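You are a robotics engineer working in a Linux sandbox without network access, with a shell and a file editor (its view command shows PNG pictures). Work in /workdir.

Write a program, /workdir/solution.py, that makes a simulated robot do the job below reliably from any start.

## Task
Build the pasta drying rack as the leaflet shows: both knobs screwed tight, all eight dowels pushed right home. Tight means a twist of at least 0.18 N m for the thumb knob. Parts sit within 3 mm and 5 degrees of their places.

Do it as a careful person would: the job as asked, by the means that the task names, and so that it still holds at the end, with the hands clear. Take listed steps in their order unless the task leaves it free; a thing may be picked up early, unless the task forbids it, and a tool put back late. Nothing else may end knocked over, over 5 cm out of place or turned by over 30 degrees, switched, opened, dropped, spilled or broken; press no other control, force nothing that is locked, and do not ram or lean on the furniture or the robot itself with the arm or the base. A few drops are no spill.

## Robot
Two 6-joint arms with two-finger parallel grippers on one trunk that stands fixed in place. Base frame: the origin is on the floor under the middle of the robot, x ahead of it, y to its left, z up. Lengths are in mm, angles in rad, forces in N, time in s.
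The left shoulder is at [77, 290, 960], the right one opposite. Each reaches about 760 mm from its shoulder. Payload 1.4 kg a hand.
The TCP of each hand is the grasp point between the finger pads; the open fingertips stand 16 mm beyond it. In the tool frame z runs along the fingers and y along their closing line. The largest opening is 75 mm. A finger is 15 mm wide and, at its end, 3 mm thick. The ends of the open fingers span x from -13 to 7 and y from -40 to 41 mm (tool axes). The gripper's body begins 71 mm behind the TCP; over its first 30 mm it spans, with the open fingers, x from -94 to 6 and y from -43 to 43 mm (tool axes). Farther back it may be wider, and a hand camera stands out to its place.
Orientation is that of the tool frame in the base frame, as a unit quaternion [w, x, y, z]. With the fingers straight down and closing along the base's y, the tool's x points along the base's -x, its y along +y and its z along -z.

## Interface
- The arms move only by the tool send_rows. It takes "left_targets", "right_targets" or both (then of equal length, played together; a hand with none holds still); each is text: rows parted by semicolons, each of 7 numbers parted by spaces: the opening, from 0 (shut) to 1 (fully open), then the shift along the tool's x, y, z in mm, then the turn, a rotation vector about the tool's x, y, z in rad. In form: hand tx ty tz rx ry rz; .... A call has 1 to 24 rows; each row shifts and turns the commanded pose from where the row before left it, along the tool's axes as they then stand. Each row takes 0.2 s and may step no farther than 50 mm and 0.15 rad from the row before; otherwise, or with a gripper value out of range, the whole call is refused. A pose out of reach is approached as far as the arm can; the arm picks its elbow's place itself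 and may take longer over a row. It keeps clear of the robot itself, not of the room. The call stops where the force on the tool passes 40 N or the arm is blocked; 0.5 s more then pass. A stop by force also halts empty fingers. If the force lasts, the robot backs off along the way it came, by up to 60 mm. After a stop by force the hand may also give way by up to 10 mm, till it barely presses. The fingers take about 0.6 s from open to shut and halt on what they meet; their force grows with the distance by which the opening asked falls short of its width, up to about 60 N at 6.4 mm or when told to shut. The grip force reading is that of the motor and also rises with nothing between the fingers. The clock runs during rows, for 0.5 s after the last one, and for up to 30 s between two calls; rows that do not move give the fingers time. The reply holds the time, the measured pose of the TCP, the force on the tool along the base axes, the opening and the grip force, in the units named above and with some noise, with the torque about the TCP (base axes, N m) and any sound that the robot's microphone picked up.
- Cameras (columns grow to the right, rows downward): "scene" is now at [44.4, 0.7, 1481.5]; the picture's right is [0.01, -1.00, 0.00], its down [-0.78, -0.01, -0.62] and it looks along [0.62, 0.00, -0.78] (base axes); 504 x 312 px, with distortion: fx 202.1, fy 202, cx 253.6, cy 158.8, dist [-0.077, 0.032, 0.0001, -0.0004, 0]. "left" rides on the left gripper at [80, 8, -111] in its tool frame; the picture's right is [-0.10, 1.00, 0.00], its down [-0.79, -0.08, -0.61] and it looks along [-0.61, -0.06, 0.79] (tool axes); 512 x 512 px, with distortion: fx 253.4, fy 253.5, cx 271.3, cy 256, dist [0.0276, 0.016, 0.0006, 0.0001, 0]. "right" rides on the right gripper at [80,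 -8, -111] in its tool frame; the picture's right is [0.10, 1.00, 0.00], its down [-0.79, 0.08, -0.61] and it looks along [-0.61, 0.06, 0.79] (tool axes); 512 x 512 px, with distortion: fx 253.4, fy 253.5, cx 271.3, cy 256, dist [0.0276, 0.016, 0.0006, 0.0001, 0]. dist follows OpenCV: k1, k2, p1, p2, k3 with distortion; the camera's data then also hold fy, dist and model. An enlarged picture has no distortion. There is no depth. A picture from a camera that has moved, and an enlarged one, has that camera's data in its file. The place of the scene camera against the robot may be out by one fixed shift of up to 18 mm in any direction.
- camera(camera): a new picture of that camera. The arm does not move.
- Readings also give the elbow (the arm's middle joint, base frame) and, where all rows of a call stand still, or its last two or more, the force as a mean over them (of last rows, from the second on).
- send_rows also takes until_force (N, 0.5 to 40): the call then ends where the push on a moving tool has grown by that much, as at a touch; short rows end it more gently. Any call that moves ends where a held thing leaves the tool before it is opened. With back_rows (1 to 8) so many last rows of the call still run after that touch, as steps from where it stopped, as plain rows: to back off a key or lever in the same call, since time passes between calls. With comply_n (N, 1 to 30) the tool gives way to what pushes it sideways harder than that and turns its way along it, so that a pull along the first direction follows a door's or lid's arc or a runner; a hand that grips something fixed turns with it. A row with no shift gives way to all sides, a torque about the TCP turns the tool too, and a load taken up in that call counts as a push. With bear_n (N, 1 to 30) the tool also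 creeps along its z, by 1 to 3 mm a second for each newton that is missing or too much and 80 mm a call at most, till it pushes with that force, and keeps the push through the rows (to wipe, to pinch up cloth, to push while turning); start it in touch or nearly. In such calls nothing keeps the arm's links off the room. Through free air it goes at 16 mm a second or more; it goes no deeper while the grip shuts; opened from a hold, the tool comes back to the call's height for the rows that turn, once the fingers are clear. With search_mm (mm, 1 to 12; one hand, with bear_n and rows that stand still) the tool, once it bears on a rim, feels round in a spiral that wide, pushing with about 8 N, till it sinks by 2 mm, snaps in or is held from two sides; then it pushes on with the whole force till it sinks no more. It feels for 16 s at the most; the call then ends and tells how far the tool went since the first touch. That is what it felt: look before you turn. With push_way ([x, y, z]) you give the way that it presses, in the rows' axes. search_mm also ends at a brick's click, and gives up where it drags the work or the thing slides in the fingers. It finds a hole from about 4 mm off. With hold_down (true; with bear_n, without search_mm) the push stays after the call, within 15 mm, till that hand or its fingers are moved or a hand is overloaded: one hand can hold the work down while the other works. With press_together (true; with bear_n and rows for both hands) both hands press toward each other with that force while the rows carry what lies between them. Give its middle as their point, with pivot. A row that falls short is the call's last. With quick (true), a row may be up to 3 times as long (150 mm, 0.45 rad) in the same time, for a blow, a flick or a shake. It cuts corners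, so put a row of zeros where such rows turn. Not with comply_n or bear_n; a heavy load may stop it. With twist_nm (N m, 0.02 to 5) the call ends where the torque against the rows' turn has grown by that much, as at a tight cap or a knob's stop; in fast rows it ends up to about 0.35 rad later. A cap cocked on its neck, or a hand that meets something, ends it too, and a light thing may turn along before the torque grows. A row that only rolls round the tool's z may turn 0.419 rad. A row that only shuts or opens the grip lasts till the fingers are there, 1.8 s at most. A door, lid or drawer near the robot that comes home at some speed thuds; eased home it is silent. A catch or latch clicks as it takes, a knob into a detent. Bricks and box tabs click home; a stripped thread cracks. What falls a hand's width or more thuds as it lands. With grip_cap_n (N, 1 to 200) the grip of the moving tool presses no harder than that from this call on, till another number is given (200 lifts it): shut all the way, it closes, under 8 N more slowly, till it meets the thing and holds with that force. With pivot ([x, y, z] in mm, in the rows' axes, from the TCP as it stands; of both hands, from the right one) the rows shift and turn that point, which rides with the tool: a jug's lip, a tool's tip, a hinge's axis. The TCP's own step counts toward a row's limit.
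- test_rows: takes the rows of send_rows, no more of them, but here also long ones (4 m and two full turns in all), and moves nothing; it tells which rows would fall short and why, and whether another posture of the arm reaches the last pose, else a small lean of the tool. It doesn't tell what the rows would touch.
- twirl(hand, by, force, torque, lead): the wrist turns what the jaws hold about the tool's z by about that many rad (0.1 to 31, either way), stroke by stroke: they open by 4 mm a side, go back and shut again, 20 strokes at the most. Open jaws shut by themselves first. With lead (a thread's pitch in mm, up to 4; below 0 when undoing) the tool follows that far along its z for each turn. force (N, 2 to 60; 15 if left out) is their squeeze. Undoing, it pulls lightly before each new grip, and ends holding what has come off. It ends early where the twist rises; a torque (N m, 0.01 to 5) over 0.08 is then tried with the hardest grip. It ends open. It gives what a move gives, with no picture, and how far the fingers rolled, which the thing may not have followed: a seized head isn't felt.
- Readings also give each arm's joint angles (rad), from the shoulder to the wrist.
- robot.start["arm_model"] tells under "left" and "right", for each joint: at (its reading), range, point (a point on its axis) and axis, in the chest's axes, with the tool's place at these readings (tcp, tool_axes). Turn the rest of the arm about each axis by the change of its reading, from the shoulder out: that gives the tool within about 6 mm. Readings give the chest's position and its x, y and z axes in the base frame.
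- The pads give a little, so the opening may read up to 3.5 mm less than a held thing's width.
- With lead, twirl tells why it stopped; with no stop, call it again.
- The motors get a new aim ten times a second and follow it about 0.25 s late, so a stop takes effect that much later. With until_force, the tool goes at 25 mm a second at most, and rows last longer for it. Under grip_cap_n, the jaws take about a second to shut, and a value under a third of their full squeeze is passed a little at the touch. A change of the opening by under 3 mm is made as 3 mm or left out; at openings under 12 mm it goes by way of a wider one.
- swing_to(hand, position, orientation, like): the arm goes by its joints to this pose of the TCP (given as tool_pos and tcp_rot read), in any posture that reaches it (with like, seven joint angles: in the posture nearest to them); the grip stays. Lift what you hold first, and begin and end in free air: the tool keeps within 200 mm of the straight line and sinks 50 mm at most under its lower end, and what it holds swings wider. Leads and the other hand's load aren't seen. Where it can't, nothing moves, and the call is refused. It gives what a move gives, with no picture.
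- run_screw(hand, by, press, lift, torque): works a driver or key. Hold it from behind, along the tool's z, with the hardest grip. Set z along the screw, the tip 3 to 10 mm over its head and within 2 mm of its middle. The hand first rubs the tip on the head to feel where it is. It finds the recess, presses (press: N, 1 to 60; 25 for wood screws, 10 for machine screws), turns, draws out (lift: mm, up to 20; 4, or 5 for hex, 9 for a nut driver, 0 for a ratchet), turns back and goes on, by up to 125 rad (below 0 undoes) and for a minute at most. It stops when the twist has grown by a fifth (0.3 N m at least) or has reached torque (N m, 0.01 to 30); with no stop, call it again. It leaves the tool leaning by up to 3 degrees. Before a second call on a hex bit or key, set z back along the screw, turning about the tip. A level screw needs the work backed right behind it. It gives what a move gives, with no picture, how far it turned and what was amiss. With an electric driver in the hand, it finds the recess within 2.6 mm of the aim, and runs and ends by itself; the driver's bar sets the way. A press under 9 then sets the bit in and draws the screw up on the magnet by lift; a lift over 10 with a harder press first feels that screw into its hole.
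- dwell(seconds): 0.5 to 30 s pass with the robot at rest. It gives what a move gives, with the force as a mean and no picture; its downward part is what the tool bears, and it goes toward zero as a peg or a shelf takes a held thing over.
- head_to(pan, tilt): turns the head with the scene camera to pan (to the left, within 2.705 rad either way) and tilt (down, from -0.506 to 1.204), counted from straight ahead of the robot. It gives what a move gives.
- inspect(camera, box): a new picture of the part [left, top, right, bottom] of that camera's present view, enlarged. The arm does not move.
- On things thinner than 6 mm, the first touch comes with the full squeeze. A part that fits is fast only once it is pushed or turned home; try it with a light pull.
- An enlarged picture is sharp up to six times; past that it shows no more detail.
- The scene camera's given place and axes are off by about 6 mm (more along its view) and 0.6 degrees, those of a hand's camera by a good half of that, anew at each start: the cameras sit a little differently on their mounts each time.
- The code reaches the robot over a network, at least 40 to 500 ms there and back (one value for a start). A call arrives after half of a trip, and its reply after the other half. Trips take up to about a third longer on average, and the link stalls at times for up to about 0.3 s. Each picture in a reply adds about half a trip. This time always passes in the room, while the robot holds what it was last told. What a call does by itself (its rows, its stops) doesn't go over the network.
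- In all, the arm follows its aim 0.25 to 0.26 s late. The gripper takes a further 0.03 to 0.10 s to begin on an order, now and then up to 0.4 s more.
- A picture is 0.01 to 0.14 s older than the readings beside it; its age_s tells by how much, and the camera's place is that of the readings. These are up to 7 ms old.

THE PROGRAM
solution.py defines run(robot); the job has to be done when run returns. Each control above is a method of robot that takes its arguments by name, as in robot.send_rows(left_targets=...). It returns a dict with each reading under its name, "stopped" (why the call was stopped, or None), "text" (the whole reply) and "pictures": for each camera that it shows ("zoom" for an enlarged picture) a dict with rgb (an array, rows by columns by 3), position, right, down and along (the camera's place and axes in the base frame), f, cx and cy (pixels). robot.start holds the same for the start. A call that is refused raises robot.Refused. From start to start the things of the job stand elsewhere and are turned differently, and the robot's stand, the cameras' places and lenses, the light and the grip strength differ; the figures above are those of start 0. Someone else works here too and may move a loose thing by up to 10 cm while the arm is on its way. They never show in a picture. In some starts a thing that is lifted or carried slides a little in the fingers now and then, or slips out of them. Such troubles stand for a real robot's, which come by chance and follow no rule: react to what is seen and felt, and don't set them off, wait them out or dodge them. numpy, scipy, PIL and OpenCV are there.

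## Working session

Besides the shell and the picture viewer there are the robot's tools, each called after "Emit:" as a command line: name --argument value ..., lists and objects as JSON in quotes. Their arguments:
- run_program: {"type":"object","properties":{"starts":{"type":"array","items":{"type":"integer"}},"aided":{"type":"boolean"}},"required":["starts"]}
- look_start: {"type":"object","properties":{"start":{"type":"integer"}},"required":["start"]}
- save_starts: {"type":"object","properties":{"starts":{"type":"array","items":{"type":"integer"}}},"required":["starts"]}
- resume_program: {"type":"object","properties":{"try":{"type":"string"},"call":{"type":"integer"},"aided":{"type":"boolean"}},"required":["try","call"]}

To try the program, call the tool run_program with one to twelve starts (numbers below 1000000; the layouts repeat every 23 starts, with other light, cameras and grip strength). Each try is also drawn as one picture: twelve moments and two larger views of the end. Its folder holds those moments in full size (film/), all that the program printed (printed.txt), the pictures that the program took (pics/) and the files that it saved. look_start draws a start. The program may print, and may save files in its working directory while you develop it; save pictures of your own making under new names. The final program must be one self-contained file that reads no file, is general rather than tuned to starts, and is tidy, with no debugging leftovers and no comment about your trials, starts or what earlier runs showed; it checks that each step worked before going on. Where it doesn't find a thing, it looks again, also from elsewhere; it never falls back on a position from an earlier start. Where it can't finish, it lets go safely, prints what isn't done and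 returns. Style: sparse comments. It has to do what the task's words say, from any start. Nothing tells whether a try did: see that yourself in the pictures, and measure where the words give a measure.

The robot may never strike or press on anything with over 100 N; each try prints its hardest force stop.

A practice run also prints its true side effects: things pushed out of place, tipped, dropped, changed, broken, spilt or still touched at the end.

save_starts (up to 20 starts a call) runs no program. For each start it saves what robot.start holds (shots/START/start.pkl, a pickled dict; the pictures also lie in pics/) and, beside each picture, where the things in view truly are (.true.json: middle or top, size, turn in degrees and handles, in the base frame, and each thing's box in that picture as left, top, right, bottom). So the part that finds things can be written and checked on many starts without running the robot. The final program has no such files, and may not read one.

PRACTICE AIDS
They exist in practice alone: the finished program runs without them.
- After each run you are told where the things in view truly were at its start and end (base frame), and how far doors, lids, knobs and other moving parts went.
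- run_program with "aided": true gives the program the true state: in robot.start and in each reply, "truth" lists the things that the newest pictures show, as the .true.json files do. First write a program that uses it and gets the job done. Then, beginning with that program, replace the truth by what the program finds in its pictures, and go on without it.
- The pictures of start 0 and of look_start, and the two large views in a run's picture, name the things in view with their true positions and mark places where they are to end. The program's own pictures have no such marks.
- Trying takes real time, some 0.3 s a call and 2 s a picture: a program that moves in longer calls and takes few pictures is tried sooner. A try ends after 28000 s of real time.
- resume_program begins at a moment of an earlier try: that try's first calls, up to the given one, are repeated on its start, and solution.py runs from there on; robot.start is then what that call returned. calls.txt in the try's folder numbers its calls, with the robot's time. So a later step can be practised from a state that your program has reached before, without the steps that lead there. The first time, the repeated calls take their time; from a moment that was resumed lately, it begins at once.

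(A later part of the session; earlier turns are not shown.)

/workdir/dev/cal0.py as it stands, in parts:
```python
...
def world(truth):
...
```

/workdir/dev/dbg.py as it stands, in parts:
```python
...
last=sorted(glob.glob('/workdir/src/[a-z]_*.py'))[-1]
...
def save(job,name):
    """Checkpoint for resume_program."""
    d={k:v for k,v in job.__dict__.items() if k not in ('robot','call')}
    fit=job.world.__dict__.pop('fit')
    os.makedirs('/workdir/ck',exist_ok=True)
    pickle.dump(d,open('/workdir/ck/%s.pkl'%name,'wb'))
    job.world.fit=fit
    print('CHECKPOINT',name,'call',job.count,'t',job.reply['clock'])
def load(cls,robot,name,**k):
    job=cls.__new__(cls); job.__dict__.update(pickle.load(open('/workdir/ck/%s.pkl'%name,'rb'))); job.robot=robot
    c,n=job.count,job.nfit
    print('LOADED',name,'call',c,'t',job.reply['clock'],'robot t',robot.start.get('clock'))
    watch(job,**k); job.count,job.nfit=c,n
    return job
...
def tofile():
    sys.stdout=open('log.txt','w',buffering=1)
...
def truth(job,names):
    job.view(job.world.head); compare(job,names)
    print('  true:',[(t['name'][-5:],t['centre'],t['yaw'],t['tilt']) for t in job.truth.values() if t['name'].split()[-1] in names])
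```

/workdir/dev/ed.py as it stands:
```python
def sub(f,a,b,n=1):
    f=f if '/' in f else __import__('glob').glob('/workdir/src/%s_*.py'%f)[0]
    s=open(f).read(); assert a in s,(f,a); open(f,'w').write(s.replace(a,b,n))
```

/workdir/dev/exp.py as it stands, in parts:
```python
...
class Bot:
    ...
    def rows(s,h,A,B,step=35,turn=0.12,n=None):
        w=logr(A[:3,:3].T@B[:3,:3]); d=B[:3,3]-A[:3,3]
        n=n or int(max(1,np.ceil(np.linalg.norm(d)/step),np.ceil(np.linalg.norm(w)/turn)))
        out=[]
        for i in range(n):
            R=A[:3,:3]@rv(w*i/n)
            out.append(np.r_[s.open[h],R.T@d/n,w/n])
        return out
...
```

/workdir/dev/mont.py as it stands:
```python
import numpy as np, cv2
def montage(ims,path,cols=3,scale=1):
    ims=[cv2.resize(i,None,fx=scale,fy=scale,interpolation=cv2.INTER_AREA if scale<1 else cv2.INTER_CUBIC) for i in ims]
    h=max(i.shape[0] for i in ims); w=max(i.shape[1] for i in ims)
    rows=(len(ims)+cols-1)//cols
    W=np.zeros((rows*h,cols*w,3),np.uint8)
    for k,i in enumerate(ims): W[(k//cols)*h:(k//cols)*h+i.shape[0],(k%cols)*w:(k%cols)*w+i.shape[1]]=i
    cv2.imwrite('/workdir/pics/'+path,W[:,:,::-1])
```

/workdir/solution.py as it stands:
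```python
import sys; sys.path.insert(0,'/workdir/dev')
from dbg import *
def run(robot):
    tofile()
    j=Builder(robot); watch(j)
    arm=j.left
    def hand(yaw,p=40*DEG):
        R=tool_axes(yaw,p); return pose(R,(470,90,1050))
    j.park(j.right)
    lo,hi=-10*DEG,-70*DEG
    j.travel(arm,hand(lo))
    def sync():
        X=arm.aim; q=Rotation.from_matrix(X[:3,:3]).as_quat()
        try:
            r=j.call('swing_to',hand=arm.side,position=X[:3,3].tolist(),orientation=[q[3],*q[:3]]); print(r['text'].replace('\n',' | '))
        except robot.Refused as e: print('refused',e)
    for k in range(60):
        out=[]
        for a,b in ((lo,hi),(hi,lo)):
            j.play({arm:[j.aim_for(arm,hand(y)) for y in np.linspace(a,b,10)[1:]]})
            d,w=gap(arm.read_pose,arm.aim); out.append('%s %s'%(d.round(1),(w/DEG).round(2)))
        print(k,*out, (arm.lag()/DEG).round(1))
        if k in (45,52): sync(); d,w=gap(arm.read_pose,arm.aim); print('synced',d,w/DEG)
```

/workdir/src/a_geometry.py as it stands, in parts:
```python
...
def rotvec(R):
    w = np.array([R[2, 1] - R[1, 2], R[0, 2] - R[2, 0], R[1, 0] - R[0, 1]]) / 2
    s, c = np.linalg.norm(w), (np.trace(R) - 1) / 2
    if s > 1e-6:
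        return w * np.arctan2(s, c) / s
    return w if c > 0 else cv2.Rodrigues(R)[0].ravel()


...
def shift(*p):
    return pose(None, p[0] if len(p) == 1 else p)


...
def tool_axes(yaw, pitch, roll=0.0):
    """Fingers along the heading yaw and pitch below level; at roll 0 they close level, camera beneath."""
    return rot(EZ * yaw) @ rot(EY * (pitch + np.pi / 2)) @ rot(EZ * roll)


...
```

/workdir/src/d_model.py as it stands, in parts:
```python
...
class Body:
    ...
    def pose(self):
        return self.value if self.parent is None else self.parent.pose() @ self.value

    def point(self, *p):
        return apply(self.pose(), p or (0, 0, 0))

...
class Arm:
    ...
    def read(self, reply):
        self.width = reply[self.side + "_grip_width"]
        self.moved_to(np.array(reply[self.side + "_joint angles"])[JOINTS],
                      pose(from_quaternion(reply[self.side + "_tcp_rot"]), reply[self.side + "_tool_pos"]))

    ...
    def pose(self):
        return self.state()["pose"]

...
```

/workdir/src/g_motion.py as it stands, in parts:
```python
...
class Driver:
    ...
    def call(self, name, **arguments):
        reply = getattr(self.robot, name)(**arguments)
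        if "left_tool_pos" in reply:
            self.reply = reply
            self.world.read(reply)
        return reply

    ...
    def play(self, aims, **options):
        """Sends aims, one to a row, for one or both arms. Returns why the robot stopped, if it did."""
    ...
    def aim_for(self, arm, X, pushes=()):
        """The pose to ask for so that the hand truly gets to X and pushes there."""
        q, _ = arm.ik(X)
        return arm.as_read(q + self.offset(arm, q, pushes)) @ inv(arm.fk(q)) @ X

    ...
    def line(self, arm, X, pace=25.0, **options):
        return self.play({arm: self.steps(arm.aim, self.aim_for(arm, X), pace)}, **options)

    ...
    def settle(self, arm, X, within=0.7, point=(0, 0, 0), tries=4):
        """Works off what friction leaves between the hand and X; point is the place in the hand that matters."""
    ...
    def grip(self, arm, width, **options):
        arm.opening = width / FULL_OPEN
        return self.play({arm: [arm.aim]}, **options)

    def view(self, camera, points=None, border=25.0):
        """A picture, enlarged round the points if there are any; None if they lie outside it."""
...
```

Emit:
run_program --starts '[7]' --aided true

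```text
start 7: the program ran to its end; ended at 336 s after 124 calls; force stops 0; side effects: none; picture: runs/029_start7/film.png
truly, at the start (base frame, mm): pasta rack foot middle [460.0, 38.0, 762.0], turned -90.0 degrees; pasta rack post middle [541.0, -91.0, 864.0], turned -90.0 degrees; pasta rack post middle [541.0, -171.0, 864.0], turned -90.0 degrees; pasta rack beam middle [459.0, 193.0, 767.0], turned -90.0 degrees; drying dowel middle [323.0, 337.0, 766.0], turned -180.0 degrees; drying dowel middle [363.0, 338.0, 766.0], turned -180.0 degrees; drying dowel middle [403.0, 338.0, 766.0], turned -180.0 degrees; drying dowel middle [443.0, 338.0, 766.0], turned -180.0 degrees; drying dowel middle [327.0, -263.0, 766.0], turned -180.0 degrees; drying dowel middle [367.0, -262.0, 766.0], turned -180.0 degrees; drying dowel middle [407.0, -262.0, 766.0], turned -180.0 degrees; drying dowel middle [447.0, -262.0, 766.0], turned -180.0 degrees; thumb knob middle [445.0, -124.0, 760.0], turned 164.0 degrees; thumb knob middle [303.0, -111.0, 760.0], turned -24.0 degrees; blue work board middle [440.0, 38.0, 754.0], turned -90.0 degrees
truly, at the end (base frame, mm): pasta rack foot middle [460.0, 38.0, 762.0], turned -90.0 degrees; pasta rack post middle [541.0, -91.0, 864.0], turned -90.0 degrees; pasta rack post middle [541.0, -171.0, 864.0], turned -90.0 degrees; pasta rack beam middle [459.0, 193.0, 767.0], turned -90.0 degrees; drying dowel middle [323.0, 337.0, 766.0], turned -180.0 degrees; drying dowel middle [363.0, 338.0, 766.0], turned -180.0 degrees; drying dowel middle [403.0, 338.0, 766.0], turned -180.0 degrees; drying dowel middle [443.0, 338.0, 766.0], turned -180.0 degrees; drying dowel middle [327.0, -263.0, 766.0], turned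 -180.0 degrees; drying dowel middle [367.0, -262.0, 766.0], turned -180.0 degrees; drying dowel middle [407.0, -262.0, 766.0], turned -180.0 degrees; drying dowel middle [447.0, -262.0, 766.0], turned -180.0 degrees; thumb knob middle [445.0, -124.0, 760.0], turned 164.0 degrees; thumb knob middle [303.0, -111.0, 760.0], turned -24.0 degrees; blue work board middle [440.0, 38.0, 754.0], turned -90.0 degrees; pasta rack leaflet middle [753.0, 162.0, 873.0], turned -97.0 degrees
```

```bash
cd /workdir; cat runs/029_start7/log.txt | cut -c1-900
```

```text
0 [2.1 0.3 0.3] [-0.32  0.1  -0.31] [-0.4 -1.7 -1. ] [-0.12  0.08  0.15] [ 0.2  0.2 -0.  -0.   0.2  0.4]
1 [ 2.2 -0.1 -0.3] [-0.25  0.11 -0.48] [ 0.  -2.2 -1.1] [0.13 0.06 0.15] [ 0.4  0.4 -0.3  0.1  0.4  0.3]
2 [ 1.3  0.8 -0.6] [-0.18  0.12 -0.3 ] [ 1.7 -0.8 -0.2] [-0.17  0.09  0.26] [-0.   0.5 -0.5  0.1  0.   0.3]
3 [ 1.2 -0.4 -0.3] [-0.15 -0.02 -0.23] [ 0.1 -0.6  0. ] [-0.09  0.34  0.41] [ 0.1  0.4 -0.7  0.7  0.2  0.5]
4 [ 1.6 -0.4 -0.3] [-0.11 -0.05 -0.31] [ 0.2 -1.3 -0.2] [0.09 0.07 0.51] [ 0.3  0.4 -0.5  0.4  0.6  0.5]
5 [1.9 0.  0.2] [-0.13  0.03 -0.53] [ 0.8 -1.2 -1. ] [0.06 0.33 0.35] [ 0.1  0.6 -0.7  0.5  0.3  0.4]
6 [1.4 0.5 0.1] [ 0.03 -0.02 -0.3 ] [ 0.5  0.2 -0.2] [ 0.11 -0.19  0.15] [ 0.   0.   0.1 -0.2  0.3 -0. ]
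7 [1.7 1.6 0. ] [-0.24  0.04 -0.27] [ 0.1 -0.7 -0.9] [-0.18 -0.06  0.25] [ 0.1  0.   0.2 -0.3  0.2  0.3]
8 [1.7 0.3 0. ] [-0.27 -0.   -0.33] [ 0.3 -0.3 -0.8] [0.09 0.17 0.25] [ 0.1  0.3 -0.3  0.3  0.2  0.2]
9 [1.3 1.6 0.2] [ 0.   -0.07 -0.01] [ 0.5 -0.1 -0.8] [ 0.02 -0.08  0.35] [ 0.1  0.1  0.1 -0.2  0.4  0.3]
10 [1.1 0.1 0.2] [-0.33 -0.09 -0.3 ] [-0.6  0.3 -1.2] [ 0.02 -0.08  0.35] [ 0.1 -0.1  0.5 -0.3  0.4  0.3]
11 [ 2.   0.7 -0.2] [ 0.19  0.11 -0.09] [ 0.2 -1.  -1. ] [-0.01  0.18  0.2 ] [ 0.1  0.3 -0.3  0.2  0.2  0.3]
12 [ 1.3  1.2 -0.6] [-0.07 -0.08 -0.19] [-0.9 -0.4 -1.2] [ 0.07 -0.09  0.25] [ 0.2 -0.1  0.4 -0.3  0.4  0.2]
13 [1.1 1.4 0.2] [-0.2   0.07 -0.  ] [-0.7  0.2 -1.1] [ 0.02 -0.08  0.35] [ 0.1 -0.1  0.4 -0.3  0.4  0.3]
14 [1.4 2.5 0.1] [-0.14 -0.09 -0.37] [-0.4 -1.1 -0.6] [-0.07  0.08  0.3 ] [ 0.2  0.1 -0.1  0.1  0.3  0.4]
15 [1.5 0.7 0.3] [ 0.12 -0.09  0.09] [-0.1 -0.1  0.1] [-0.02  0.07  0.2 ] [ 0.1  0.1 -0.2  0.2  0.2  0.2]
16 [1.2 1.1 0.1] [-0.23 -0.03 -0.41] [-0.8  0.2 -2. ] [0.24 0.05 0.2 ] [ 0.2 -0.   0.4 -0.2  0.4  0.1]
17 [1.5 2.3 0.3] [ 0.04 -0.29 -0.08] [0.  0.9 0.2] [ 0.06 -0.19  0.25] [ 0.  -0.2  0.2 -0.2  0.3  0.1]
18 [1.1 0.8 0.4] [-0.31 -0.16 -0.09] [0.2 0.7 0. ] [ 0.06 -0.19  0.25] [ 0.  -0.1  0.2 -0.2  0.3  0.1]
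19 [ 0.4  2.3 -0.5] [ 0.14 -0.23 -0.19] [ 0.3  0.5 -1.1] [ 0.01 -0.18  0.35] [ 0.  -0.1  0.4 -0.4  0.4  0.2]
20 [1.  1.2 0.3] [ 0.08 -0.31 -0.17] [ 0.4 -0.2 -1.1] [ 0.18 -0.09  0.29] [ 0.1  0.1  0.1 -0.2  0.5  0.1]
21 [ 0.9  1.9 -0.2] [-0.35 -0.14 -0.  ] [ 0.   0.8 -1. ] [ 0.01 -0.18  0.35] [ 0.  -0.2  0.5 -0.4  0.4  0.2]
22 [1.3 1.9 0.1] [ 0.1  -0.02 -0.12] [-0.9  0.2 -1.2] [ 0.01 -0.18  0.35] [ 0.2 -0.3  0.7 -0.5  0.5  0.3]
23 [1.2 2.4 0.7] [-0.06 -0.16  0.02] [-0.6 -0.  -1.1] [0.1  0.17 0.5 ] [ 0.2  0.1 -0.   0.3  0.5  0.5]
24 [0.5 2.  0.1] [-0.02 -0.19 -0.06] [-1.4  0.8 -0.8] [ 0.17 -0.2   0.3 ] [ 0.2 -0.4  0.7 -0.4  0.5  0.1]
25 [ 0.6  2.3 -1.8] [-0.07  0.1  -0.2 ] [-0.9  0.3 -1.2] [-0.09 -0.18  0.3 ] [ 0.1 -0.3  0.7 -0.5  0.3  0.3]
26 [1.  2.2 0.5] [ 0.13  0.02 -0.06] [ 0.8 -0.1 -0.2] [ 0.12 -0.3   0.66] [ 0.2  0.1  0.  -0.2  0.8  0.4]
27 [0.1 1.6 0.7] [-0.26 -0.26 -0.32] [-0.4  1.3 -0.2] [ 0.13 -0.09  0.4 ] [ 0.  -0.2  0.3 -0.   0.4  0.2]
28 [ 0.3  2.  -0.9] [ 0.33 -0.05 -0.28] [ 0.6  0.1 -0.8] [-0.05 -0.33  0.45] [ 0.1 -0.1  0.4 -0.6  0.5  0.3]
29 [ 1.8  3.2 -0.1] [ 0.04 -0.29 -0.08] [-0.2  1.  -0.4] [0.14 0.06 0.4 ] [ 0.   0.  -0.   0.2  0.4  0.2]
30 [0.6 2.6 0.6] [ 0.15 -0.31  0.02] [-0.6  1.2 -0.4] [ 0.08 -0.09  0.5 ] [ 0.1 -0.2  0.3 -0.1  0.5  0.3]
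31 [0.3 2.1 1.2] [ 0.08 -0.31 -0.17] [-1.4  1.7 -0.9] [ 0.08 -0.09  0.5 ] [ 0.1 -0.4  0.7 -0.2  0.5  0.3]
32 [0.1 3.7 0.5] [-0.1  -0.31 -0.09] [-0.9  2.1  0. ] [-0.06 -0.44  0.46] [-0.  -0.7  1.  -0.7  0.4  0.2]
33 [1.  2.5 0.6] [-0.16 -0.4  -0.07] [-1.4  1.1 -0.3] [ 0.02 -0.19  0.61] [ 0.2 -0.4  0.6 -0.2  0.7  0.4]
34 [-0.6  3.   1.6] [-0.03 -0.3   0.09] [-0.4  1.8 -0.3] [-0.08 -0.18  0.56] [-0.1 -0.3  0.5 -0.3  0.4  0.3]
35 [0.2 2.6 0.2] [ 0.15 -0.31  0.02] [-1.4  1.6 -1.2] [ 0.22 -0.31  0.71] [ 0.2 -0.5  0.9 -0.5  0.9  0.4]
36 [-0.5  3.3  0.4] [-0.3  -0.43  0.13] [-1.2  2.  -0.3] [ 0.1  -0.45  0.4 ] [ 0.1 -0.7  1.1 -0.7  0.6  0.1]
37 [-0.5  3.   0.6] [-0.18 -0.51  0.09] [-0.5  2.4 -0.8] [-0.06 -0.44  0.46] [-0.1 -0.6  1.2 -0.9  0.4  0.1]
38 [-0.1  3.4  1.4] [ 0.01 -0.52  0.01] [-0.8  2.5 -0.7] [ 0.21 -0.31  0.45] [-0.  -0.5  0.9 -0.5  0.6  0. ]
39 [ 0.5  2.7 -0.2] [ 0.09 -0.38 -0.31] [-1.1  1.7  0.2] [ 0.02 -0.19  0.61] [ 0.1 -0.4  0.5 -0.1  0.6  0.4]
40 [0.3 3.5 1.4] [-0.19 -0.44 -0.13] [-1.1  1.4 -0.9] [ 0.1  -0.45  0.4 ] [ 0.1 -0.6  1.1 -0.8  0.6  0.1]
41 [0.6 3.3 0.4] [ 0.18 -0.45  0.09] [-1.1  2.1 -0.5] [ 0.27 -0.21  0.35] [ 0.  -0.4  0.7 -0.3  0.5 -0. ]
42 [0.3 3.9 0.5] [-0.36 -0.51  0.16] [-0.9  2.1  0.4] [ 0.08 -0.6   0.4 ] [ 0.  -0.7  1.1 -0.8  0.6  0. ]
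43 [-0.2  4.1  0.2] [ 0.15 -0.49  0.03] [-1.5  1.9 -0.8] [ 0.17 -0.3   0.81] [ 0.2 -0.5  0.9 -0.4  1.   0.5]
44 [ 0.2  3.8 -0.2] [-0.   -0.45  0.16] [0.1 2.6 0.7] [-0.26 -0.42  0.61] [-0.2 -0.5  0.7 -0.6  0.3  0.3]
45 [0.1 4.5 0.5] [-0.25 -0.71  0.27] [-1.9  3.5  0.3] [-0.02 -0.59  0.35] [-0.1 -1.1  1.6 -1.   0.4 -0.1]
clock: 257.7 | left_tool_pos: [472.2, 89.0, 1049.1] | left_tcp_rot: [0.419, 0.079, 0.904, -0.037] | left_ft_force: [1.6, -1.6, 1.6] | left_moment: [0.02, -0.01, -0.03] | left_grip_width: 75.0 | left_finger_force: 0.1 | left_joint angles: [0.552, 0.166, 0.0, 1.569, 0.572, 1.855, 0.25] | left_elbow: [113.9, 266.9, 1220.1] | right_tool_pos: [268.4, -479.5, 998.9] | right_tcp_rot: [0.17, -0.084, 0.982, 0.014] | right_ft_force: [0.0, 1.0, -1.2] | right_moment: [-0.02, 0.01, -0.05] | right_grip_width: 75.0 | right_finger_force: 0.1 | right_joint angles: [-0.754, -0.082, 0.0, 1.815, 1.194, 1.299, -0.895] | right_elbow: [59.0, -299.2, 1223.0] | chest position: [-0.1, -0.1, 960.0] | chest axes: [[1.0, 0.0, 0.0], [0.0, 1.0, 0.0], [0.0, 0.0, 1.0]] | head pan, tilt: [0.169, 1.038]
synced [-0.67  1.28  1.83] [-0.18 -0.58  0.15]
46 [ 0.6  0.3 -0.1] [-0.21  0.09 -0.57] [-0.1 -0.3 -0.9] [0.07 0.43 0.35] [ 0.1  0.4 -0.5  0.7  0.2  0.4]
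47 [1.4 0.4 0.5] [-0.13  0.03 -0.53] [-0.2  0.2  0.1] [0.04 0.07 0.35] [ 0.1  0.1 -0.2  0.3  0.3  0.3]
48 [0.9 1.4 0. ] [-0.04 -0.03 -0.49] [-0.5 -0.2 -1.9] [-0.    0.28  0.19] [0.1 0.1 0.1 0.1 0.1 0.3]
49 [ 0.8  0.5 -1. ] [-0.2  -0.17 -0.35] [0.  0.7 0.1] [-0.02  0.07  0.2 ] [-0.1  0.  -0.1  0.2  0.1  0.1]
50 [0.6 0.3 0.1] [ 0.18  0.18 -0.3 ] [ 0.3 -0.2 -1.1] [-0.16  0.19  0.25] [-0.   0.2 -0.1  0.1  0.   0.3]
51 [ 0.4  0.4 -0.2] [-0.2  -0.18  0.01] [ 0.3 -0.3 -1.5] [0.26 0.31 0.2 ] [ 0.1  0.4 -0.4  0.4  0.3  0.1]
52 [ 1.3  1.9 -0.2] [-0.2  -0.17 -0.35] [ 0.7 -0.6 -0.1] [ 0.07 -0.09  0.25] [ 0.1  0.2 -0.2  0.   0.3  0.2]
clock: 297.0 | left_tool_pos: [470.8, 91.0, 1051.1] | left_tcp_rot: [0.424, 0.079, 0.901, -0.04] | left_ft_force: [-1.9, 1.4, -1.5] | left_moment: [-0.03, -0.04, -0.04] | left_grip_width: 75.0 | left_finger_force: 0.1 | left_joint angles: [0.548, 0.15, 0.0, 1.585, 0.562, 1.852, 0.248] | left_elbow: [111.1, 269.1, 1221.2] | right_tool_pos: [268.4, -479.5, 999.0] | right_tcp_rot: [0.171, -0.084, 0.982, 0.014] | right_ft_force: [0.1, 1.1, 0.7] | right_moment: [0.01, 0.02, 0.0] | right_grip_width: 75.0 | right_finger_force: 0.0 | right_joint angles: [-0.754, -0.082, 0.0, 1.815, 1.194, 1.299, -0.895] | right_elbow: [59.0, -299.2, 1223.0] | chest position: [-0.1, -0.1, 960.0] | chest axes: [[1.0, 0.0, 0.0], [0.0, 1.0, 0.0], [0.0, 0.0, 1.0]] | head pan, tilt: [0.169, 1.038]
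synced [ 0.73 -0.72 -0.17] [0.19 0.06 0.3 ]
53 [ 1.5  0.2 -0.2] [-0.08 -0.01 -0.05] [ 0.  -0.6 -0.8] [-0.06  0.18  0.3 ] [ 0.1  0.2 -0.2  0.2  0.2  0.4]
54 [ 1.7  0.5 -0.3] [-0.12  0.21 -0.32] [ 0.3 -1.8 -0.9] [0.03 0.07 0.1 ] [ 0.2  0.3 -0.3  0.1  0.2  0.2]
55 [ 1.6 -0.1  0.5] [ 0.12 -0.08 -0.26] [ 0.3  0.5 -0.5] [-0.02  0.07  0.2 ] [-0.1  0.1 -0.   0.   0.1  0.1]
56 [0.9 0.7 0.8] [-0.13  0.03 -0.53] [ 0.3 -0.7 -1.2] [-0.02  0.07  0.2 ] [ 0.1  0.2 -0.  -0.1  0.2  0.3]
57 [ 0.4  0.4 -1.4] [ 0.22 -0.03 -0.37] [-0.3 -0.3 -0.9] [0.04 0.07 0.35] [0.2 0.1 0.  0.1 0.4 0.4]
58 [ 1.2  0.2 -1.7] [ 0.02  0.04 -0.16] [-0.4  0.1 -1.3] [0.1  0.22 0.51] [ 0.1  0.2 -0.1  0.3  0.5  0.5]
59 [0.4 1.  0. ] [-0.19  0.19 -0.15] [-0.6 -0.9 -1.2] [0.16 0.32 0.4 ] [ 0.3  0.3 -0.4  0.5  0.5  0.5]
```

```bash
cd /workdir; cat > /tmp/e.py <<'E'
from ed import sub
sub('g','''                    rows.append(" ".join(f"{v:.5f}" for v in (arm.opening, *step[:3, 3], *rotvec(step[:3, :3]))))
                    last[arm] = X
''','''                    d, w = step[:3, 3].round(1), rotvec(step[:3, :3]).round(3)
                    rows.append(" ".join(f"{v:.3f}" for v in (arm.opening, *d, *w)))
                    last[arm] = last[arm] @ pose(rot(w), d)
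''')
E
PYTHONPATH=/workdir/dev python3 /tmp/e.py; sed -i 's/if k in (45,52)/if k in (0,55)/' solution.py
```

```text
(no output)
```

Emit:
run_program --starts '[7]' --aided true

```text
start 7: the program ran to its end; ended at 334 s after 124 calls; force stops 0; side effects: none; picture: runs/030_start7/film.png
truly, at the start (base frame, mm): pasta rack foot middle [460.0, 38.0, 762.0], turned -90.0 degrees; pasta rack post middle [541.0, -91.0, 864.0], turned -90.0 degrees; pasta rack post middle [541.0, -171.0, 864.0], turned -90.0 degrees; pasta rack beam middle [459.0, 193.0, 767.0], turned -90.0 degrees; drying dowel middle [323.0, 337.0, 766.0], turned -180.0 degrees; drying dowel middle [363.0, 338.0, 766.0], turned -180.0 degrees; drying dowel middle [403.0, 338.0, 766.0], turned -180.0 degrees; drying dowel middle [443.0, 338.0, 766.0], turned -180.0 degrees; drying dowel middle [327.0, -263.0, 766.0], turned -180.0 degrees; drying dowel middle [367.0, -262.0, 766.0], turned -180.0 degrees; drying dowel middle [407.0, -262.0, 766.0], turned -180.0 degrees; drying dowel middle [447.0, -262.0, 766.0], turned -180.0 degrees; thumb knob middle [445.0, -124.0, 760.0], turned 164.0 degrees; thumb knob middle [303.0, -111.0, 760.0], turned -24.0 degrees; blue work board middle [440.0, 38.0, 754.0], turned -90.0 degrees
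truly, at the end (base frame, mm): pasta rack foot middle [460.0, 38.0, 762.0], turned -90.0 degrees; pasta rack post middle [541.0, -91.0, 864.0], turned -90.0 degrees; pasta rack post middle [541.0, -171.0, 864.0], turned -90.0 degrees; pasta rack beam middle [459.0, 193.0, 767.0], turned -90.0 degrees; drying dowel middle [323.0, 337.0, 766.0], turned -180.0 degrees; drying dowel middle [363.0, 338.0, 766.0], turned -180.0 degrees; drying dowel middle [403.0, 338.0, 766.0], turned -180.0 degrees; drying dowel middle [443.0, 338.0, 766.0], turned -180.0 degrees; drying dowel middle [327.0, -263.0, 766.0], turned -180.0 degrees; drying dowel middle [367.0, -262.0, 766.0], turned -180.0 degrees; drying dowel middle [407.0, -262.0, 766.0], turned -180.0 degrees; drying dowel middle [447.0, -262.0, 766.0], turned -180.0 degrees; thumb knob middle [445.0, -124.0, 760.0], turned 164.0 degrees; thumb knob middle [303.0, -111.0, 760.0], turned -24.0 degrees; blue work board middle [440.0, 38.0, 754.0], turned -90.0 degrees; pasta rack leaflet middle [753.0, 162.0, 873.0], turned -97.0 degrees
```

```bash
cd /workdir; cat runs/030_start7/log.txt | cut -c1-150 | awk 'NR<6 || NR%4==0 || NR>56'
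```

```text
0 [ 1.8 -0.  -0.2] [-0.17 -0.04 -0.24] [-0.2 -2.6 -1. ] [0.19 0.43 0.3 ] [ 0.4  0.7 -0.9  0.8  0.5  0.5]
clock: 11.9 | left_tool_pos: [470.9, 91.3, 1052.1] | left_tcp_rot: [0.428, 0.079, 0.9, -0.04] | left_ft_force: [-2.1, 2.1, -1.8] | left_moment: [0.01,
synced [ 0.58 -0.98 -1.19] [0.2  0.54 0.29]
1 [ 2.  -0.4 -0.7] [-0.22  0.08 -0.57] [ 0.6 -1.4 -0.9] [0.17 0.19 0.3 ] [ 0.2  0.5 -0.5  0.4  0.4  0.3]
2 [ 1.2  0.8 -0.1] [-0.2  -0.06 -0.51] [ 0.5 -1.5 -1. ] [0.01 0.2  0.09] [ 0.1  0.4 -0.4  0.2  0.1  0.2]
5 [ 1.1  0.  -0.2] [-0.14  0.13 -0.24] [ 1.2 -0.9 -0.4] [-0.13 -0.05  0.15] [ 0.   0.3 -0.2 -0.1  0.1  0.2]
9 [1.1 0.3 0.7] [ 0.11  0.06 -0.28] [-0.4 -2.5 -1.1] [ 0.06  0.02 -0.01] [ 0.4  0.2 -0.1 -0.1  0.3  0.2]
13 [1.  0.1 0.1] [-0.17  0.1  -0.3 ] [-0.6 -0.9 -1.2] [0.15 0.34 0.4 ] [ 0.2  0.3 -0.4  0.5  0.5  0.5]
17 [ 0.8  0.1 -0.1] [-0.17  0.05 -0.06] [ 0.8 -0.   0.1] [-0.01 -0.06  0.2 ] [-0.   0.1 -0.2 -0.   0.2  0.1]
21 [ 0.9  0.6 -0.8] [-0.06  0.24 -0.15] [ 0.4 -1.  -1.7] [0.32 0.16 0.09] [ 0.2  0.4 -0.2  0.1  0.3  0. ]
25 [ 1.8  0.8 -0.6] [-0.16  0.13 -0.31] [-0.3 -1.  -1.5] [0.12 0.16 0.25] [ 0.2  0.2 -0.1  0.1  0.4  0.3]
29 [ 1.5  0.8 -0.8] [-0.11  0.25 -0.28] [-0.  -1.4 -0.4] [0.28 0.17 0.19] [ 0.3  0.4 -0.6  0.5  0.5  0.2]
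33 [ 0.9  0.1 -0.1] [-0.18 -0.01 -0.24] [-0.1 -1.4 -1. ] [0.01 0.17 0.2 ] [ 0.2  0.3 -0.2  0.2  0.3  0.3]
37 [0.  0.3 1. ] [-0.03  0.18 -0.24] [ 0.2 -0.3 -0.9] [-0.06  0.34  0.41] [ 0.   0.3 -0.4  0.5  0.2  0.5]
41 [ 1.1  0.2 -0.8] [-0.07  0.16 -0.42] [ 0.2 -1.2 -1.6] [0.45 0.32 0.29] [ 0.3  0.6 -0.6  0.6  0.6  0.2]
45 [ 0.5  0.1 -0.5] [ 0.15  0.22 -0.4 ] [-0.3 -0.1 -1.5] [0.1  0.31 0.24] [ 0.1  0.2 -0.1  0.3  0.2  0.3]
49 [ 0.3  0.2 -0.6] [-0.15  0.26 -0.16] [ 0.5  0.6 -1.2] [0.15 0.16 0.14] [-0.1  0.2 -0.1  0.1  0.1  0. ]
53 [ 1.4  0.1 -0.5] [-0.25  0.1  -0.46] [ 0.4 -0.1 -1. ] [-0.08  0.41  0.4 ] [-0.   0.4 -0.5  0.5  0.1  0.5]
54 [ 1.4  0.1 -0.8] [-0.06  0.05 -0.36] [ 0.9 -0.9 -1.4] [0.33 0.33 0.09] [ 0.1  0.6 -0.7  0.5  0.2  0.1]
55 [ 1.7 -0.1  0.2] [-0.09  0.23 -0.24] [ 0.2 -0.  -1.2] [0.16 0.18 0.14] [ 0.   0.2 -0.1  0.2  0.2  0.1]
clock: 312.6 | left_tool_pos: [471.8, 91.2, 1052.6] | left_tcp_rot: [0.425, 0.078, 0.901, -0.039] | left_ft_force: [-0.3, 0.7, -0.5] | left_moment: [-
synced [-0.31 -0.94 -1.7 ] [0.16 0.18 0.14]
56 [1.3 0.7 0.8] [-0.1   0.21 -0.35] [ 0.3 -0.7 -2.1] [0.11 0.19 0.24] [ 0.1  0.3 -0.   0.   0.3  0.3]
57 [ 1.4 -0.1 -0.7] [-0.16 -0.01 -0.25] [ 0.  -0.9 -1.4] [0.05 0.09 0.35] [ 0.2  0.2 -0.   0.   0.4  0.4]
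58 [ 1.4  0.3 -0.5] [ 0.25  0.14 -0.28] [ 0.3 -0.7 -0.8] [0.27 0.28 0.18] [ 0.1  0.4 -0.6  0.6  0.3  0.2]
59 [1.6 0.4 0.8] [-0.14  0.08 -0.36] [-0.8 -2.1 -1.2] [0.01 0.2  0.19] [ 0.4  0.3 -0.2  0.2  0.4  0.5]
```

```bash
cd /workdir
cat > solution.py <<'E'
import sys; sys.path.insert(0,'/workdir/dev')
from dbg import *
def run(robot):
    tofile()
    j=load(Builder,robot,'knob7b',fits=False)
    arm=j.right; post=j.posts[0]; knob=[k for k in j.knobs if k.parent is post][0]
    X=arm.aim=arm.read_pose; q=Rotation.from_matrix(X[:3,:3]).as_quat()
    j.call('swing_to',hand=arm.side,position=X[:3,3].tolist(),orientation=[q[3],*q[:3]])
    top=post.point(0,0,STUD_TOP)
    def tr():
        j.truth={}; j.view(j.world.head,[top,j.foot.point()]); 
        return sorted({(t['name'][-4:],t['yaw'],t['tilt'])+(tuple(t['centre']) if 'foot' in t['name'] else ()) for t in j.truth.values() if t['name'].split()[-1] in ('knob','foot','beam','post') and t['centre'][0]>350})
    def hand(yaw,pitch,h):
        R=tool_axes(yaw,pitch); return pose(R,post.point(0,0,218+h+4)-R@(6,0,16))
    lo,hi=j.span; p=40*DEG; h=0.3
    for k in range(6):
        n=int((hi-lo)/0.12)+1
        j.settle(arm,hand(hi,p,h),1.5)
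        j.grip(arm,0)
        tight=0
        for y in np.arange(hi,lo-1e-3,-(4 if k>=2 else 12)*DEG)[1:]:
            j.line(arm,hand(y,p,h))
            d,w=gap(arm.read_pose,arm.aim)
            print(k,'yaw %.0f'%(y/DEG),'lag',d.round(1),(w/DEG).round(2),'q',(arm.lag()/DEG).round(1),'M',j.reply['right_moment'],tr() if k>=2 else '', [l for l in j.reply['text'].split('\n') if 'sound' in l or 'heard' in l or 'crack' in l])
            tight+=abs(w[2])>1.5*DEG
            if tight>4: break
        if tight: break
        j.grip(arm,46)
        j.play({arm:[j.aim_for(arm,shift(EZ*4*(i<n-2))@hand(y,p,h)) for i,y in enumerate(np.linspace(lo,hi,n+1)[1:])]})
    j.line(arm,hand(y-w[2],p,h)); print(tr())
    j.grip(arm,46); print(tr())
    j.line(arm,arm.pose()@shift(0,0,-50))
    save(j,'knob7c')
E
```

```text
(no output)
```

Emit:
resume_program --try "028_start7" --call 387 --aided true

```text
start 7: the program ran to its end; ended at 629 s after 27 calls; force stops 0; side effects: none; picture: runs/031_start7/film.png
truly, at the start (base frame, mm): pasta rack foot middle [460.0, 38.0, 762.0], turned -90.0 degrees; pasta rack post middle [541.0, -91.0, 864.0], turned -90.0 degrees; pasta rack post middle [541.0, -171.0, 864.0], turned -90.0 degrees; pasta rack beam middle [459.0, 193.0, 767.0], turned -90.0 degrees; drying dowel middle [323.0, 337.0, 766.0], turned -180.0 degrees; drying dowel middle [363.0, 338.0, 766.0], turned -180.0 degrees; drying dowel middle [403.0, 338.0, 766.0], turned -180.0 degrees; drying dowel middle [443.0, 338.0, 766.0], turned -180.0 degrees; drying dowel middle [327.0, -263.0, 766.0], turned -180.0 degrees; drying dowel middle [367.0, -262.0, 766.0], turned -180.0 degrees; drying dowel middle [407.0, -262.0, 766.0], turned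 -180.0 degrees; drying dowel middle [447.0, -262.0, 766.0], turned -180.0 degrees; thumb knob middle [445.0, -124.0, 760.0], turned 164.0 degrees; thumb knob middle [303.0, -111.0, 760.0], turned -24.0 degrees; blue work board middle [440.0, 38.0, 754.0], turned -90.0 degrees
truly, at the end (base frame, mm): pasta rack foot middle [410.0, 89.0, 762.0], turned -125.0 degrees; pasta rack post middle [493.0, 32.0, 866.0], turned -127.0 degrees; pasta rack post middle [328.0, 146.0, 866.0], turned -125.0 degrees; pasta rack beam middle [411.0, 89.0, 957.0], turned -125.0 degrees; drying dowel middle [323.0, 337.0, 766.0], turned -180.0 degrees; drying dowel middle [363.0, 338.0, 766.0], turned -180.0 degrees; drying dowel middle [403.0, 338.0, 766.0], turned -180.0 degrees; drying dowel middle [443.0, 338.0, 766.0], turned -180.0 degrees; drying dowel middle [327.0, -263.0, 766.0], turned -180.0 degrees; drying dowel middle [367.0, -262.0, 766.0], turned -180.0 degrees; drying dowel middle [407.0, -262.0, 766.0], turned -180.0 degrees; drying dowel middle [447.0, -262.0, 766.0], turned -180.0 degrees; thumb knob middle [493.0, 32.0, 980.0], turned -48.0 degrees; thumb knob middle [303.0, -111.0, 760.0], turned -24.0 degrees; blue work board middle [440.0, 38.0, 754.0], turned -90.0 degrees; pasta rack leaflet middle [753.0, 162.0, 873.0], turned -97.0 degrees
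```

```bash
cd /workdir; cat runs/031_start7/log.txt | cut -c1-260
```

```text
LOADED knob7b call 387 t 593.3 robot t 593.7
0 yaw 78 lag [ 1.  -0.3  0.4] [-0.08 -0.24  0.07] q [-0.   0.1 -0.3  0.1  0.1 -0.3] M [-0.13, 0.17, 0.1]  []
0 yaw 66 lag [ 0.7 -0.   0.5] [-0.2  -0.25 -0.09] q [ 0.1  0.  -0.2  0.1  0.3 -0.1] M [-0.1, 0.18, 0.1]  []
0 yaw 54 lag [-0.1 -0.4  0.6] [-0.23 -0.35 -0.65] q [ 0.2 -0.3  0.4 -0.4  0.9  0.3] M [-0.06, 0.11, 0.08]  []
0 yaw 42 lag [ 0.2 -1.1  0.3] [-0.13 -0.24 -0.59] q [ 0.1 -0.2  0.3 -0.3  0.7  0.2] M [-0.03, 0.15, 0.11]  []
0 yaw 30 lag [ 0.3 -1.   0.7] [-0.09 -0.29 -0.45] q [ 0.1 -0.2  0.2 -0.2  0.5  0.1] M [0.11, -0.16, 0.18]  []
0 yaw 18 lag [0.6 0.1 0.9] [-0.39 -0.16 -1.2 ] q [ 0.3  0.4 -0.9  0.8  1.4  0.7] M [0.07, 0.01, 0.23]  []
1 yaw 78 lag [ 0.3 -1.2 -1.7] [-0.38  0.24 -1.47] q [ 0.1 -0.6  1.3 -1.2  1.2  1.4] M [-0.13, 0.0, 0.32]  []
1 yaw 66 lag [-0.8 -1.3 -1.5] [-0.43  0.84 -1.7 ] q [ 0.2 -0.2  0.4  0.   1.3  1.6] M [-0.07, 0.18, 0.48]  []
1 yaw 54 lag [ 0.9 -2.  -1.5] [ 0.05  0.87 -2.65] q [ 0.1 -0.1  0.4 -0.3  1.8  2.3] M [-0.16, 0.05, 0.5]  []
1 yaw 42 lag [ 2.1 -1.6 -1.7] [ 0.33  0.51 -2.17] q [-0.   0.2  0.1 -0.3  1.3  1.8] M [-0.19, 0.02, 0.4]  []
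1 yaw 30 lag [ 4.  -2.6 -1.6] [ 0.56  0.27 -3.04] q [-0.1  0.4 -0.2 -0.2  1.9  2.3] M [0.05, -0.2, 0.53]  []
1 yaw 18 lag [ 5.2 -3.4 -2.2] [ 0.49 -0.36 -2.99] q [-0.2  0.5  0.  -0.6  2.   2. ] M [-0.07, 0.0, 0.47]  []
[('beam', -125.0, 1), ('foot', -125.0, 0, 410.0, 89.0, 762.0), ('knob', -48.0, 1), ('post', -127.0, 1)]
[('beam', -125.0, 0), ('foot', -125.0, 0, 410.0, 89.0, 762.0), ('knob', -48.0, 0), ('post', -127.0, 0)]
CHECKPOINT knob7c call 414 t 629.0
```

```bash
cd /workdir; python3 - <<'E'
s=open('solution.py').read()
s=s.replace("(4 if k>=2 else 12)","(3 if k>=1 else 6)").replace("if k>=2 else ''","if k>=0 else ''").replace("tight+=abs(w[2])>1.5*DEG\n            if tight>4: break","tight=abs([t for t in tr() if t[0]=='foot'][0][1]+86)>=3\n            if tight: break")
s=s.replace("h=0.3","h=0.0")
open('solution.py','w').write(s)
E
```

```text
(no output)
```

Emit:
resume_program --try "028_start7" --call 387 --aided true

```text
start 7: the program ran to its end; ended at 670 s after 90 calls; force stops 0; side effects: none; picture: runs/032_start7/film.png
truly, at the start (base frame, mm): pasta rack foot middle [460.0, 38.0, 762.0], turned -90.0 degrees; pasta rack post middle [541.0, -91.0, 864.0], turned -90.0 degrees; pasta rack post middle [541.0, -171.0, 864.0], turned -90.0 degrees; pasta rack beam middle [459.0, 193.0, 767.0], turned -90.0 degrees; drying dowel middle [323.0, 337.0, 766.0], turned -180.0 degrees; drying dowel middle [363.0, 338.0, 766.0], turned -180.0 degrees; drying dowel middle [403.0, 338.0, 766.0], turned -180.0 degrees; drying dowel middle [443.0, 338.0, 766.0], turned -180.0 degrees; drying dowel middle [327.0, -263.0, 766.0], turned -180.0 degrees; drying dowel middle [367.0, -262.0, 766.0], turned -180.0 degrees; drying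 dowel middle [407.0, -262.0, 766.0], turned -180.0 degrees; drying dowel middle [447.0, -262.0, 766.0], turned -180.0 degrees; thumb knob middle [445.0, -124.0, 760.0], turned 164.0 degrees; thumb knob middle [303.0, -111.0, 760.0], turned -24.0 degrees; blue work board middle [440.0, 38.0, 754.0], turned -90.0 degrees
truly, at the end (base frame, mm): pasta rack foot middle [400.0, 28.0, 762.0], turned -90.0 degrees; pasta rack post middle [500.0, 29.0, 866.0], turned -92.0 degrees; pasta rack post middle [300.0, 28.0, 866.0], turned -90.0 degrees; pasta rack beam middle [400.0, 28.0, 957.0], turned -90.0 degrees; drying dowel middle [323.0, 337.0, 766.0], turned -180.0 degrees; drying dowel middle [363.0, 338.0, 766.0], turned -180.0 degrees; drying dowel middle [403.0, 338.0, 766.0], turned -180.0 degrees; drying dowel middle [443.0, 338.0, 766.0], turned -180.0 degrees; drying dowel middle [327.0, -263.0, 766.0], turned -180.0 degrees; drying dowel middle [367.0, -262.0, 766.0], turned -180.0 degrees; drying dowel middle [407.0, -262.0, 766.0], turned -180.0 degrees; drying dowel middle [447.0, -262.0, 766.0], turned -180.0 degrees; thumb knob middle [500.0, 29.0, 980.0], turned -13.0 degrees; thumb knob middle [303.0, -111.0, 760.0], turned -24.0 degrees; blue work board middle [440.0, 38.0, 754.0], turned -90.0 degrees; pasta rack leaflet middle [753.0, 162.0, 873.0], turned -97.0 degrees
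```

```bash
cd /workdir; cat runs/032_start7/log.txt | sed "s/'//g" | cut -c1-230
```

```text
LOADED knob7b call 387 t 593.3 robot t 593.7
0 yaw 84 lag [ 0.2 -0.6 -0.8] [-0.27 -0.04 -0.17] q [ 0.  -0.   0.1  0.   0.3  0. ] M [-0.13, 0.13, 0.13] [(beam, -86.0, 0), (foot, -86.0, 0, 403.0, 21.0, 762.0), (knob, 83.0, 0), (post, -88.0, 0)] []
0 yaw 78 lag [-0.1  0.3 -0.3] [-0.34  0.02 -0.21] q [ 0.1  0.1 -0.2  0.2  0.5  0.1] M [-0.03, 0.01, 0.05] [(beam, -86.0, 0), (foot, -86.0, 0, 403.0, 21.0, 762.0), (knob, 78.0, 0), (post, -88.0, 0)] []
0 yaw 72 lag [-0.3 -0.2 -0.7] [-0.25 -0.16 -0.23] q [ 0.1 -0.2  0.4 -0.3  0.5  0.1] M [-0.08, 0.01, 0.09] [(beam, -86.0, 0), (foot, -86.0, 0, 403.0, 21.0, 762.0), (knob, 72.0, 0), (post, -88.0, 0)] []
0 yaw 66 lag [-0.6 -0.3 -0.7] [-0.4  -0.17 -0.48] q [ 0.2 -0.3  0.5 -0.3  0.8  0.2] M [-0.04, 0.04, 0.1] [(beam, -86.0, 0), (foot, -86.0, 0, 403.0, 21.0, 762.0), (knob, 66.0, 0), (post, -88.0, 0)] []
0 yaw 60 lag [-0.6 -0.6 -0.6] [-0.34 -0.06 -0.45] q [ 0.2 -0.2  0.4 -0.1  0.7  0.2] M [-0.17, 0.1, 0.11] [(beam, -86.0, 0), (foot, -86.0, 0, 403.0, 21.0, 762.0), (knob, 60.0, 0), (post, -88.0, 0)] []
0 yaw 54 lag [-0.5 -0.2 -1.2] [-0.38  0.12 -0.57] q [ 0.2 -0.   0.1  0.1  0.8  0.3] M [-0.07, 0.04, 0.09] [(beam, -86.0, 0), (foot, -86.0, 0, 403.0, 21.0, 762.0), (knob, 54.0, 0), (post, -88.0, 0)] []
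0 yaw 48 lag [-0.6 -0.2 -0.5] [-0.27  0.05 -0.76] q [ 0.3 -0.1  0.2  0.   0.9  0.5] M [-0.08, -0.02, 0.08] [(beam, -86.0, 0), (foot, -86.0, 0, 403.0, 21.0, 762.0), (knob, 48.0, 0), (post, -88.0, 0)] []
0 yaw 42 lag [-0.4 -0.2 -0.3] [-0.24 -0.03 -0.55] q [ 0.2 -0.1  0.1  0.   0.7  0.3] M [-0.07, 0.01, 0.07] [(beam, -86.0, 0), (foot, -86.0, 0, 403.0, 21.0, 762.0), (knob, 42.0, 0), (post, -88.0, 0)] []
0 yaw 36 lag [-0.4 -0.6 -0.4] [-0.21  0.17 -0.58] q [ 0.1  0.  -0.1  0.3  0.6  0.4] M [-0.06, -0.01, 0.11] [(beam, -86.0, 0), (foot, -86.0, 0, 403.0, 21.0, 762.0), (knob, 36.0, 0), (post, -88.0, 0)] []
0 yaw 30 lag [ 0.  -0.6 -0.1] [-0.07  0.12 -0.72] q [ 0.1  0.1 -0.1  0.3  0.6  0.5] M [0.08, -0.16, 0.1] [(beam, -86.0, 0), (foot, -86.0, 0, 403.0, 21.0, 762.0), (knob, 31.0, 0), (post, -88.0, 0)] []
0 yaw 24 lag [ 0.5 -0.1 -0.2] [-0.25  0.19 -0.7 ] q [ 0.1  0.4 -0.7  0.7  0.7  0.5] M [0.07, -0.18, 0.12] [(beam, -86.0, 0), (foot, -86.0, 0, 403.0, 21.0, 762.0), (knob, 25.0, 0), (post, -88.0, 0)] []
0 yaw 18 lag [-0.1  0.7 -0.5] [-0.25  0.2  -0.8 ] q [ 0.3  0.5 -0.8  0.8  0.8  0.7] M [0.15, -0.16, 0.17] [(beam, -87.0, 0), (foot, -86.0, 0, 403.0, 21.0, 762.0), (knob, 19.0, 0), (post, -89.0, 0)] []
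1 yaw 87 lag [0.2 0.4 0. ] [-0.05 -0.01 -0.54] q [ 0.1 -0.4  0.7 -0.8  0.4  0.7] M [-0.13, 0.04, 0.25] [(beam, -87.0, 0), (foot, -86.0, 0, 403.0, 21.0, 762.0), (knob, 17.0, 0), (post, -89.0, 0)] []
1 yaw 84 lag [-0.2  1.4  0. ] [-0.12  0.12 -0.37] q [ 0.2  0.  -0.  -0.2  0.4  0.6] M [-0.1, 0.08, 0.17] [(beam, -87.0, 0), (foot, -86.0, 0, 403.0, 21.0, 762.0), (knob, 14.0, 0), (post, -89.0, 0)] []
1 yaw 81 lag [-0.1  1.4  0.2] [-0.3   0.09 -0.69] q [ 0.3 -0.1 -0.  -0.3  0.8  0.9] M [-0.11, 0.11, 0.15] [(beam, -87.0, 0), (foot, -86.0, 0, 403.0, 21.0, 762.0), (knob, 11.0, 0), (post, -89.0, 0)] []
1 yaw 78 lag [-0.1  0.6  0.7] [-0.15  0.14 -1.23] q [ 0.2 -0.5  0.7 -0.9  1.   1.4] M [0.02, 0.03, 0.34] [(beam, -87.0, 0), (foot, -86.0, 0, 403.0, 21.0, 762.0), (knob, 8.0, 0), (post, -89.0, 0)] []
1 yaw 75 lag [-0.   0.6  0.2] [-0.21  0.22 -1.04] q [ 0.2 -0.2  0.3 -0.4  0.9  1.1] M [-0.09, 0.05, 0.36] [(beam, -87.0, 0), (foot, -86.0, 0, 403.0, 21.0, 762.0), (knob, 5.0, 0), (post, -89.0, 0)] []
1 yaw 72 lag [-0.2  0.2  0.4] [-0.07  0.18 -1.77] q [ 0.3 -0.7  1.2 -1.3  1.4  1.9] M [-0.13, -0.06, 0.41] [(beam, -87.0, 0), (foot, -86.0, 0, 403.0, 21.0, 762.0), (knob, 3.0, 0), (post, -89.0, 0)] []
1 yaw 69 lag [0.1 0.1 0.2] [-0.24  0.41 -1.57] q [ 0.3 -0.2  0.3 -0.4  1.3  1.6] M [-0.14, 0.05, 0.45] [(beam, -87.0, 0), (foot, -86.0, 0, 403.0, 21.0, 762.0), (knob, 0.0, 0), (post, -89.0, 0)] []
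1 yaw 66 lag [-0.   0.2  0.2] [-0.32  0.53 -1.96] q [ 0.4 -0.2  0.2 -0.3  1.6  1.9] M [-0.12, 0.05, 0.43] [(beam, -87.0, 0), (foot, -86.0, 0, 403.0, 21.0, 762.0), (knob, -3.0, 0), (post, -89.0, 0)] []
1 yaw 63 lag [ 0.  -0.2  0.5] [-0.35  0.76 -2.08] q [ 0.3 -0.1 -0.2  0.3  1.7  2. ] M [-0.09, 0.05, 0.53] [(beam, -87.0, 1), (foot, -86.0, 0, 403.0, 21.0, 762.0), (knob, -5.0, 1), (post, -89.0, 1)] []
1 yaw 60 lag [ 0.2 -0.5  0.4] [-0.25  0.9  -2.49] q [ 0.3 -0.1 -0.2  0.2  1.9  2.3] M [-0.05, 0.12, 0.61] [(beam, -88.0, 1), (foot, -86.0, 0, 403.0, 21.0, 762.0), (knob, -8.0, 1), (post, -90.0, 1)] []
1 yaw 57 lag [ 0.3 -1.  -0. ] [-0.02  0.98 -2.71] q [ 0.3 -0.2  0.   0.   1.9  2.5] M [-0.05, 0.07, 0.69] [(beam, -88.0, 1), (foot, -86.0, 0, 403.0, 21.0, 762.0), (knob, -11.0, 1), (post, -90.0, 1)] []
1 yaw 54 lag [ 1.8 -1.6  0. ] [ 0.27  0.6  -2.19] q [-0.  -0.1  0.1 -0.3  1.3  2. ] M [-0.1, -0.04, 0.43] [(beam, -91.0, 1), (foot, -90.0, 0, 400.0, 28.0, 762.0), (knob, -14.0, 1), (post, -93.0, 1)] []
[(beam, -90.0, 1), (foot, -90.0, 0, 400.0, 28.0, 762.0), (knob, -14.0, 1), (post, -92.0, 1)]
[(beam, -90.0, 0), (foot, -90.0, 0, 400.0, 28.0, 762.0), (knob, -13.0, 0), (post, -92.0, 0)]
CHECKPOINT knob7c call 477 t 669.5
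```

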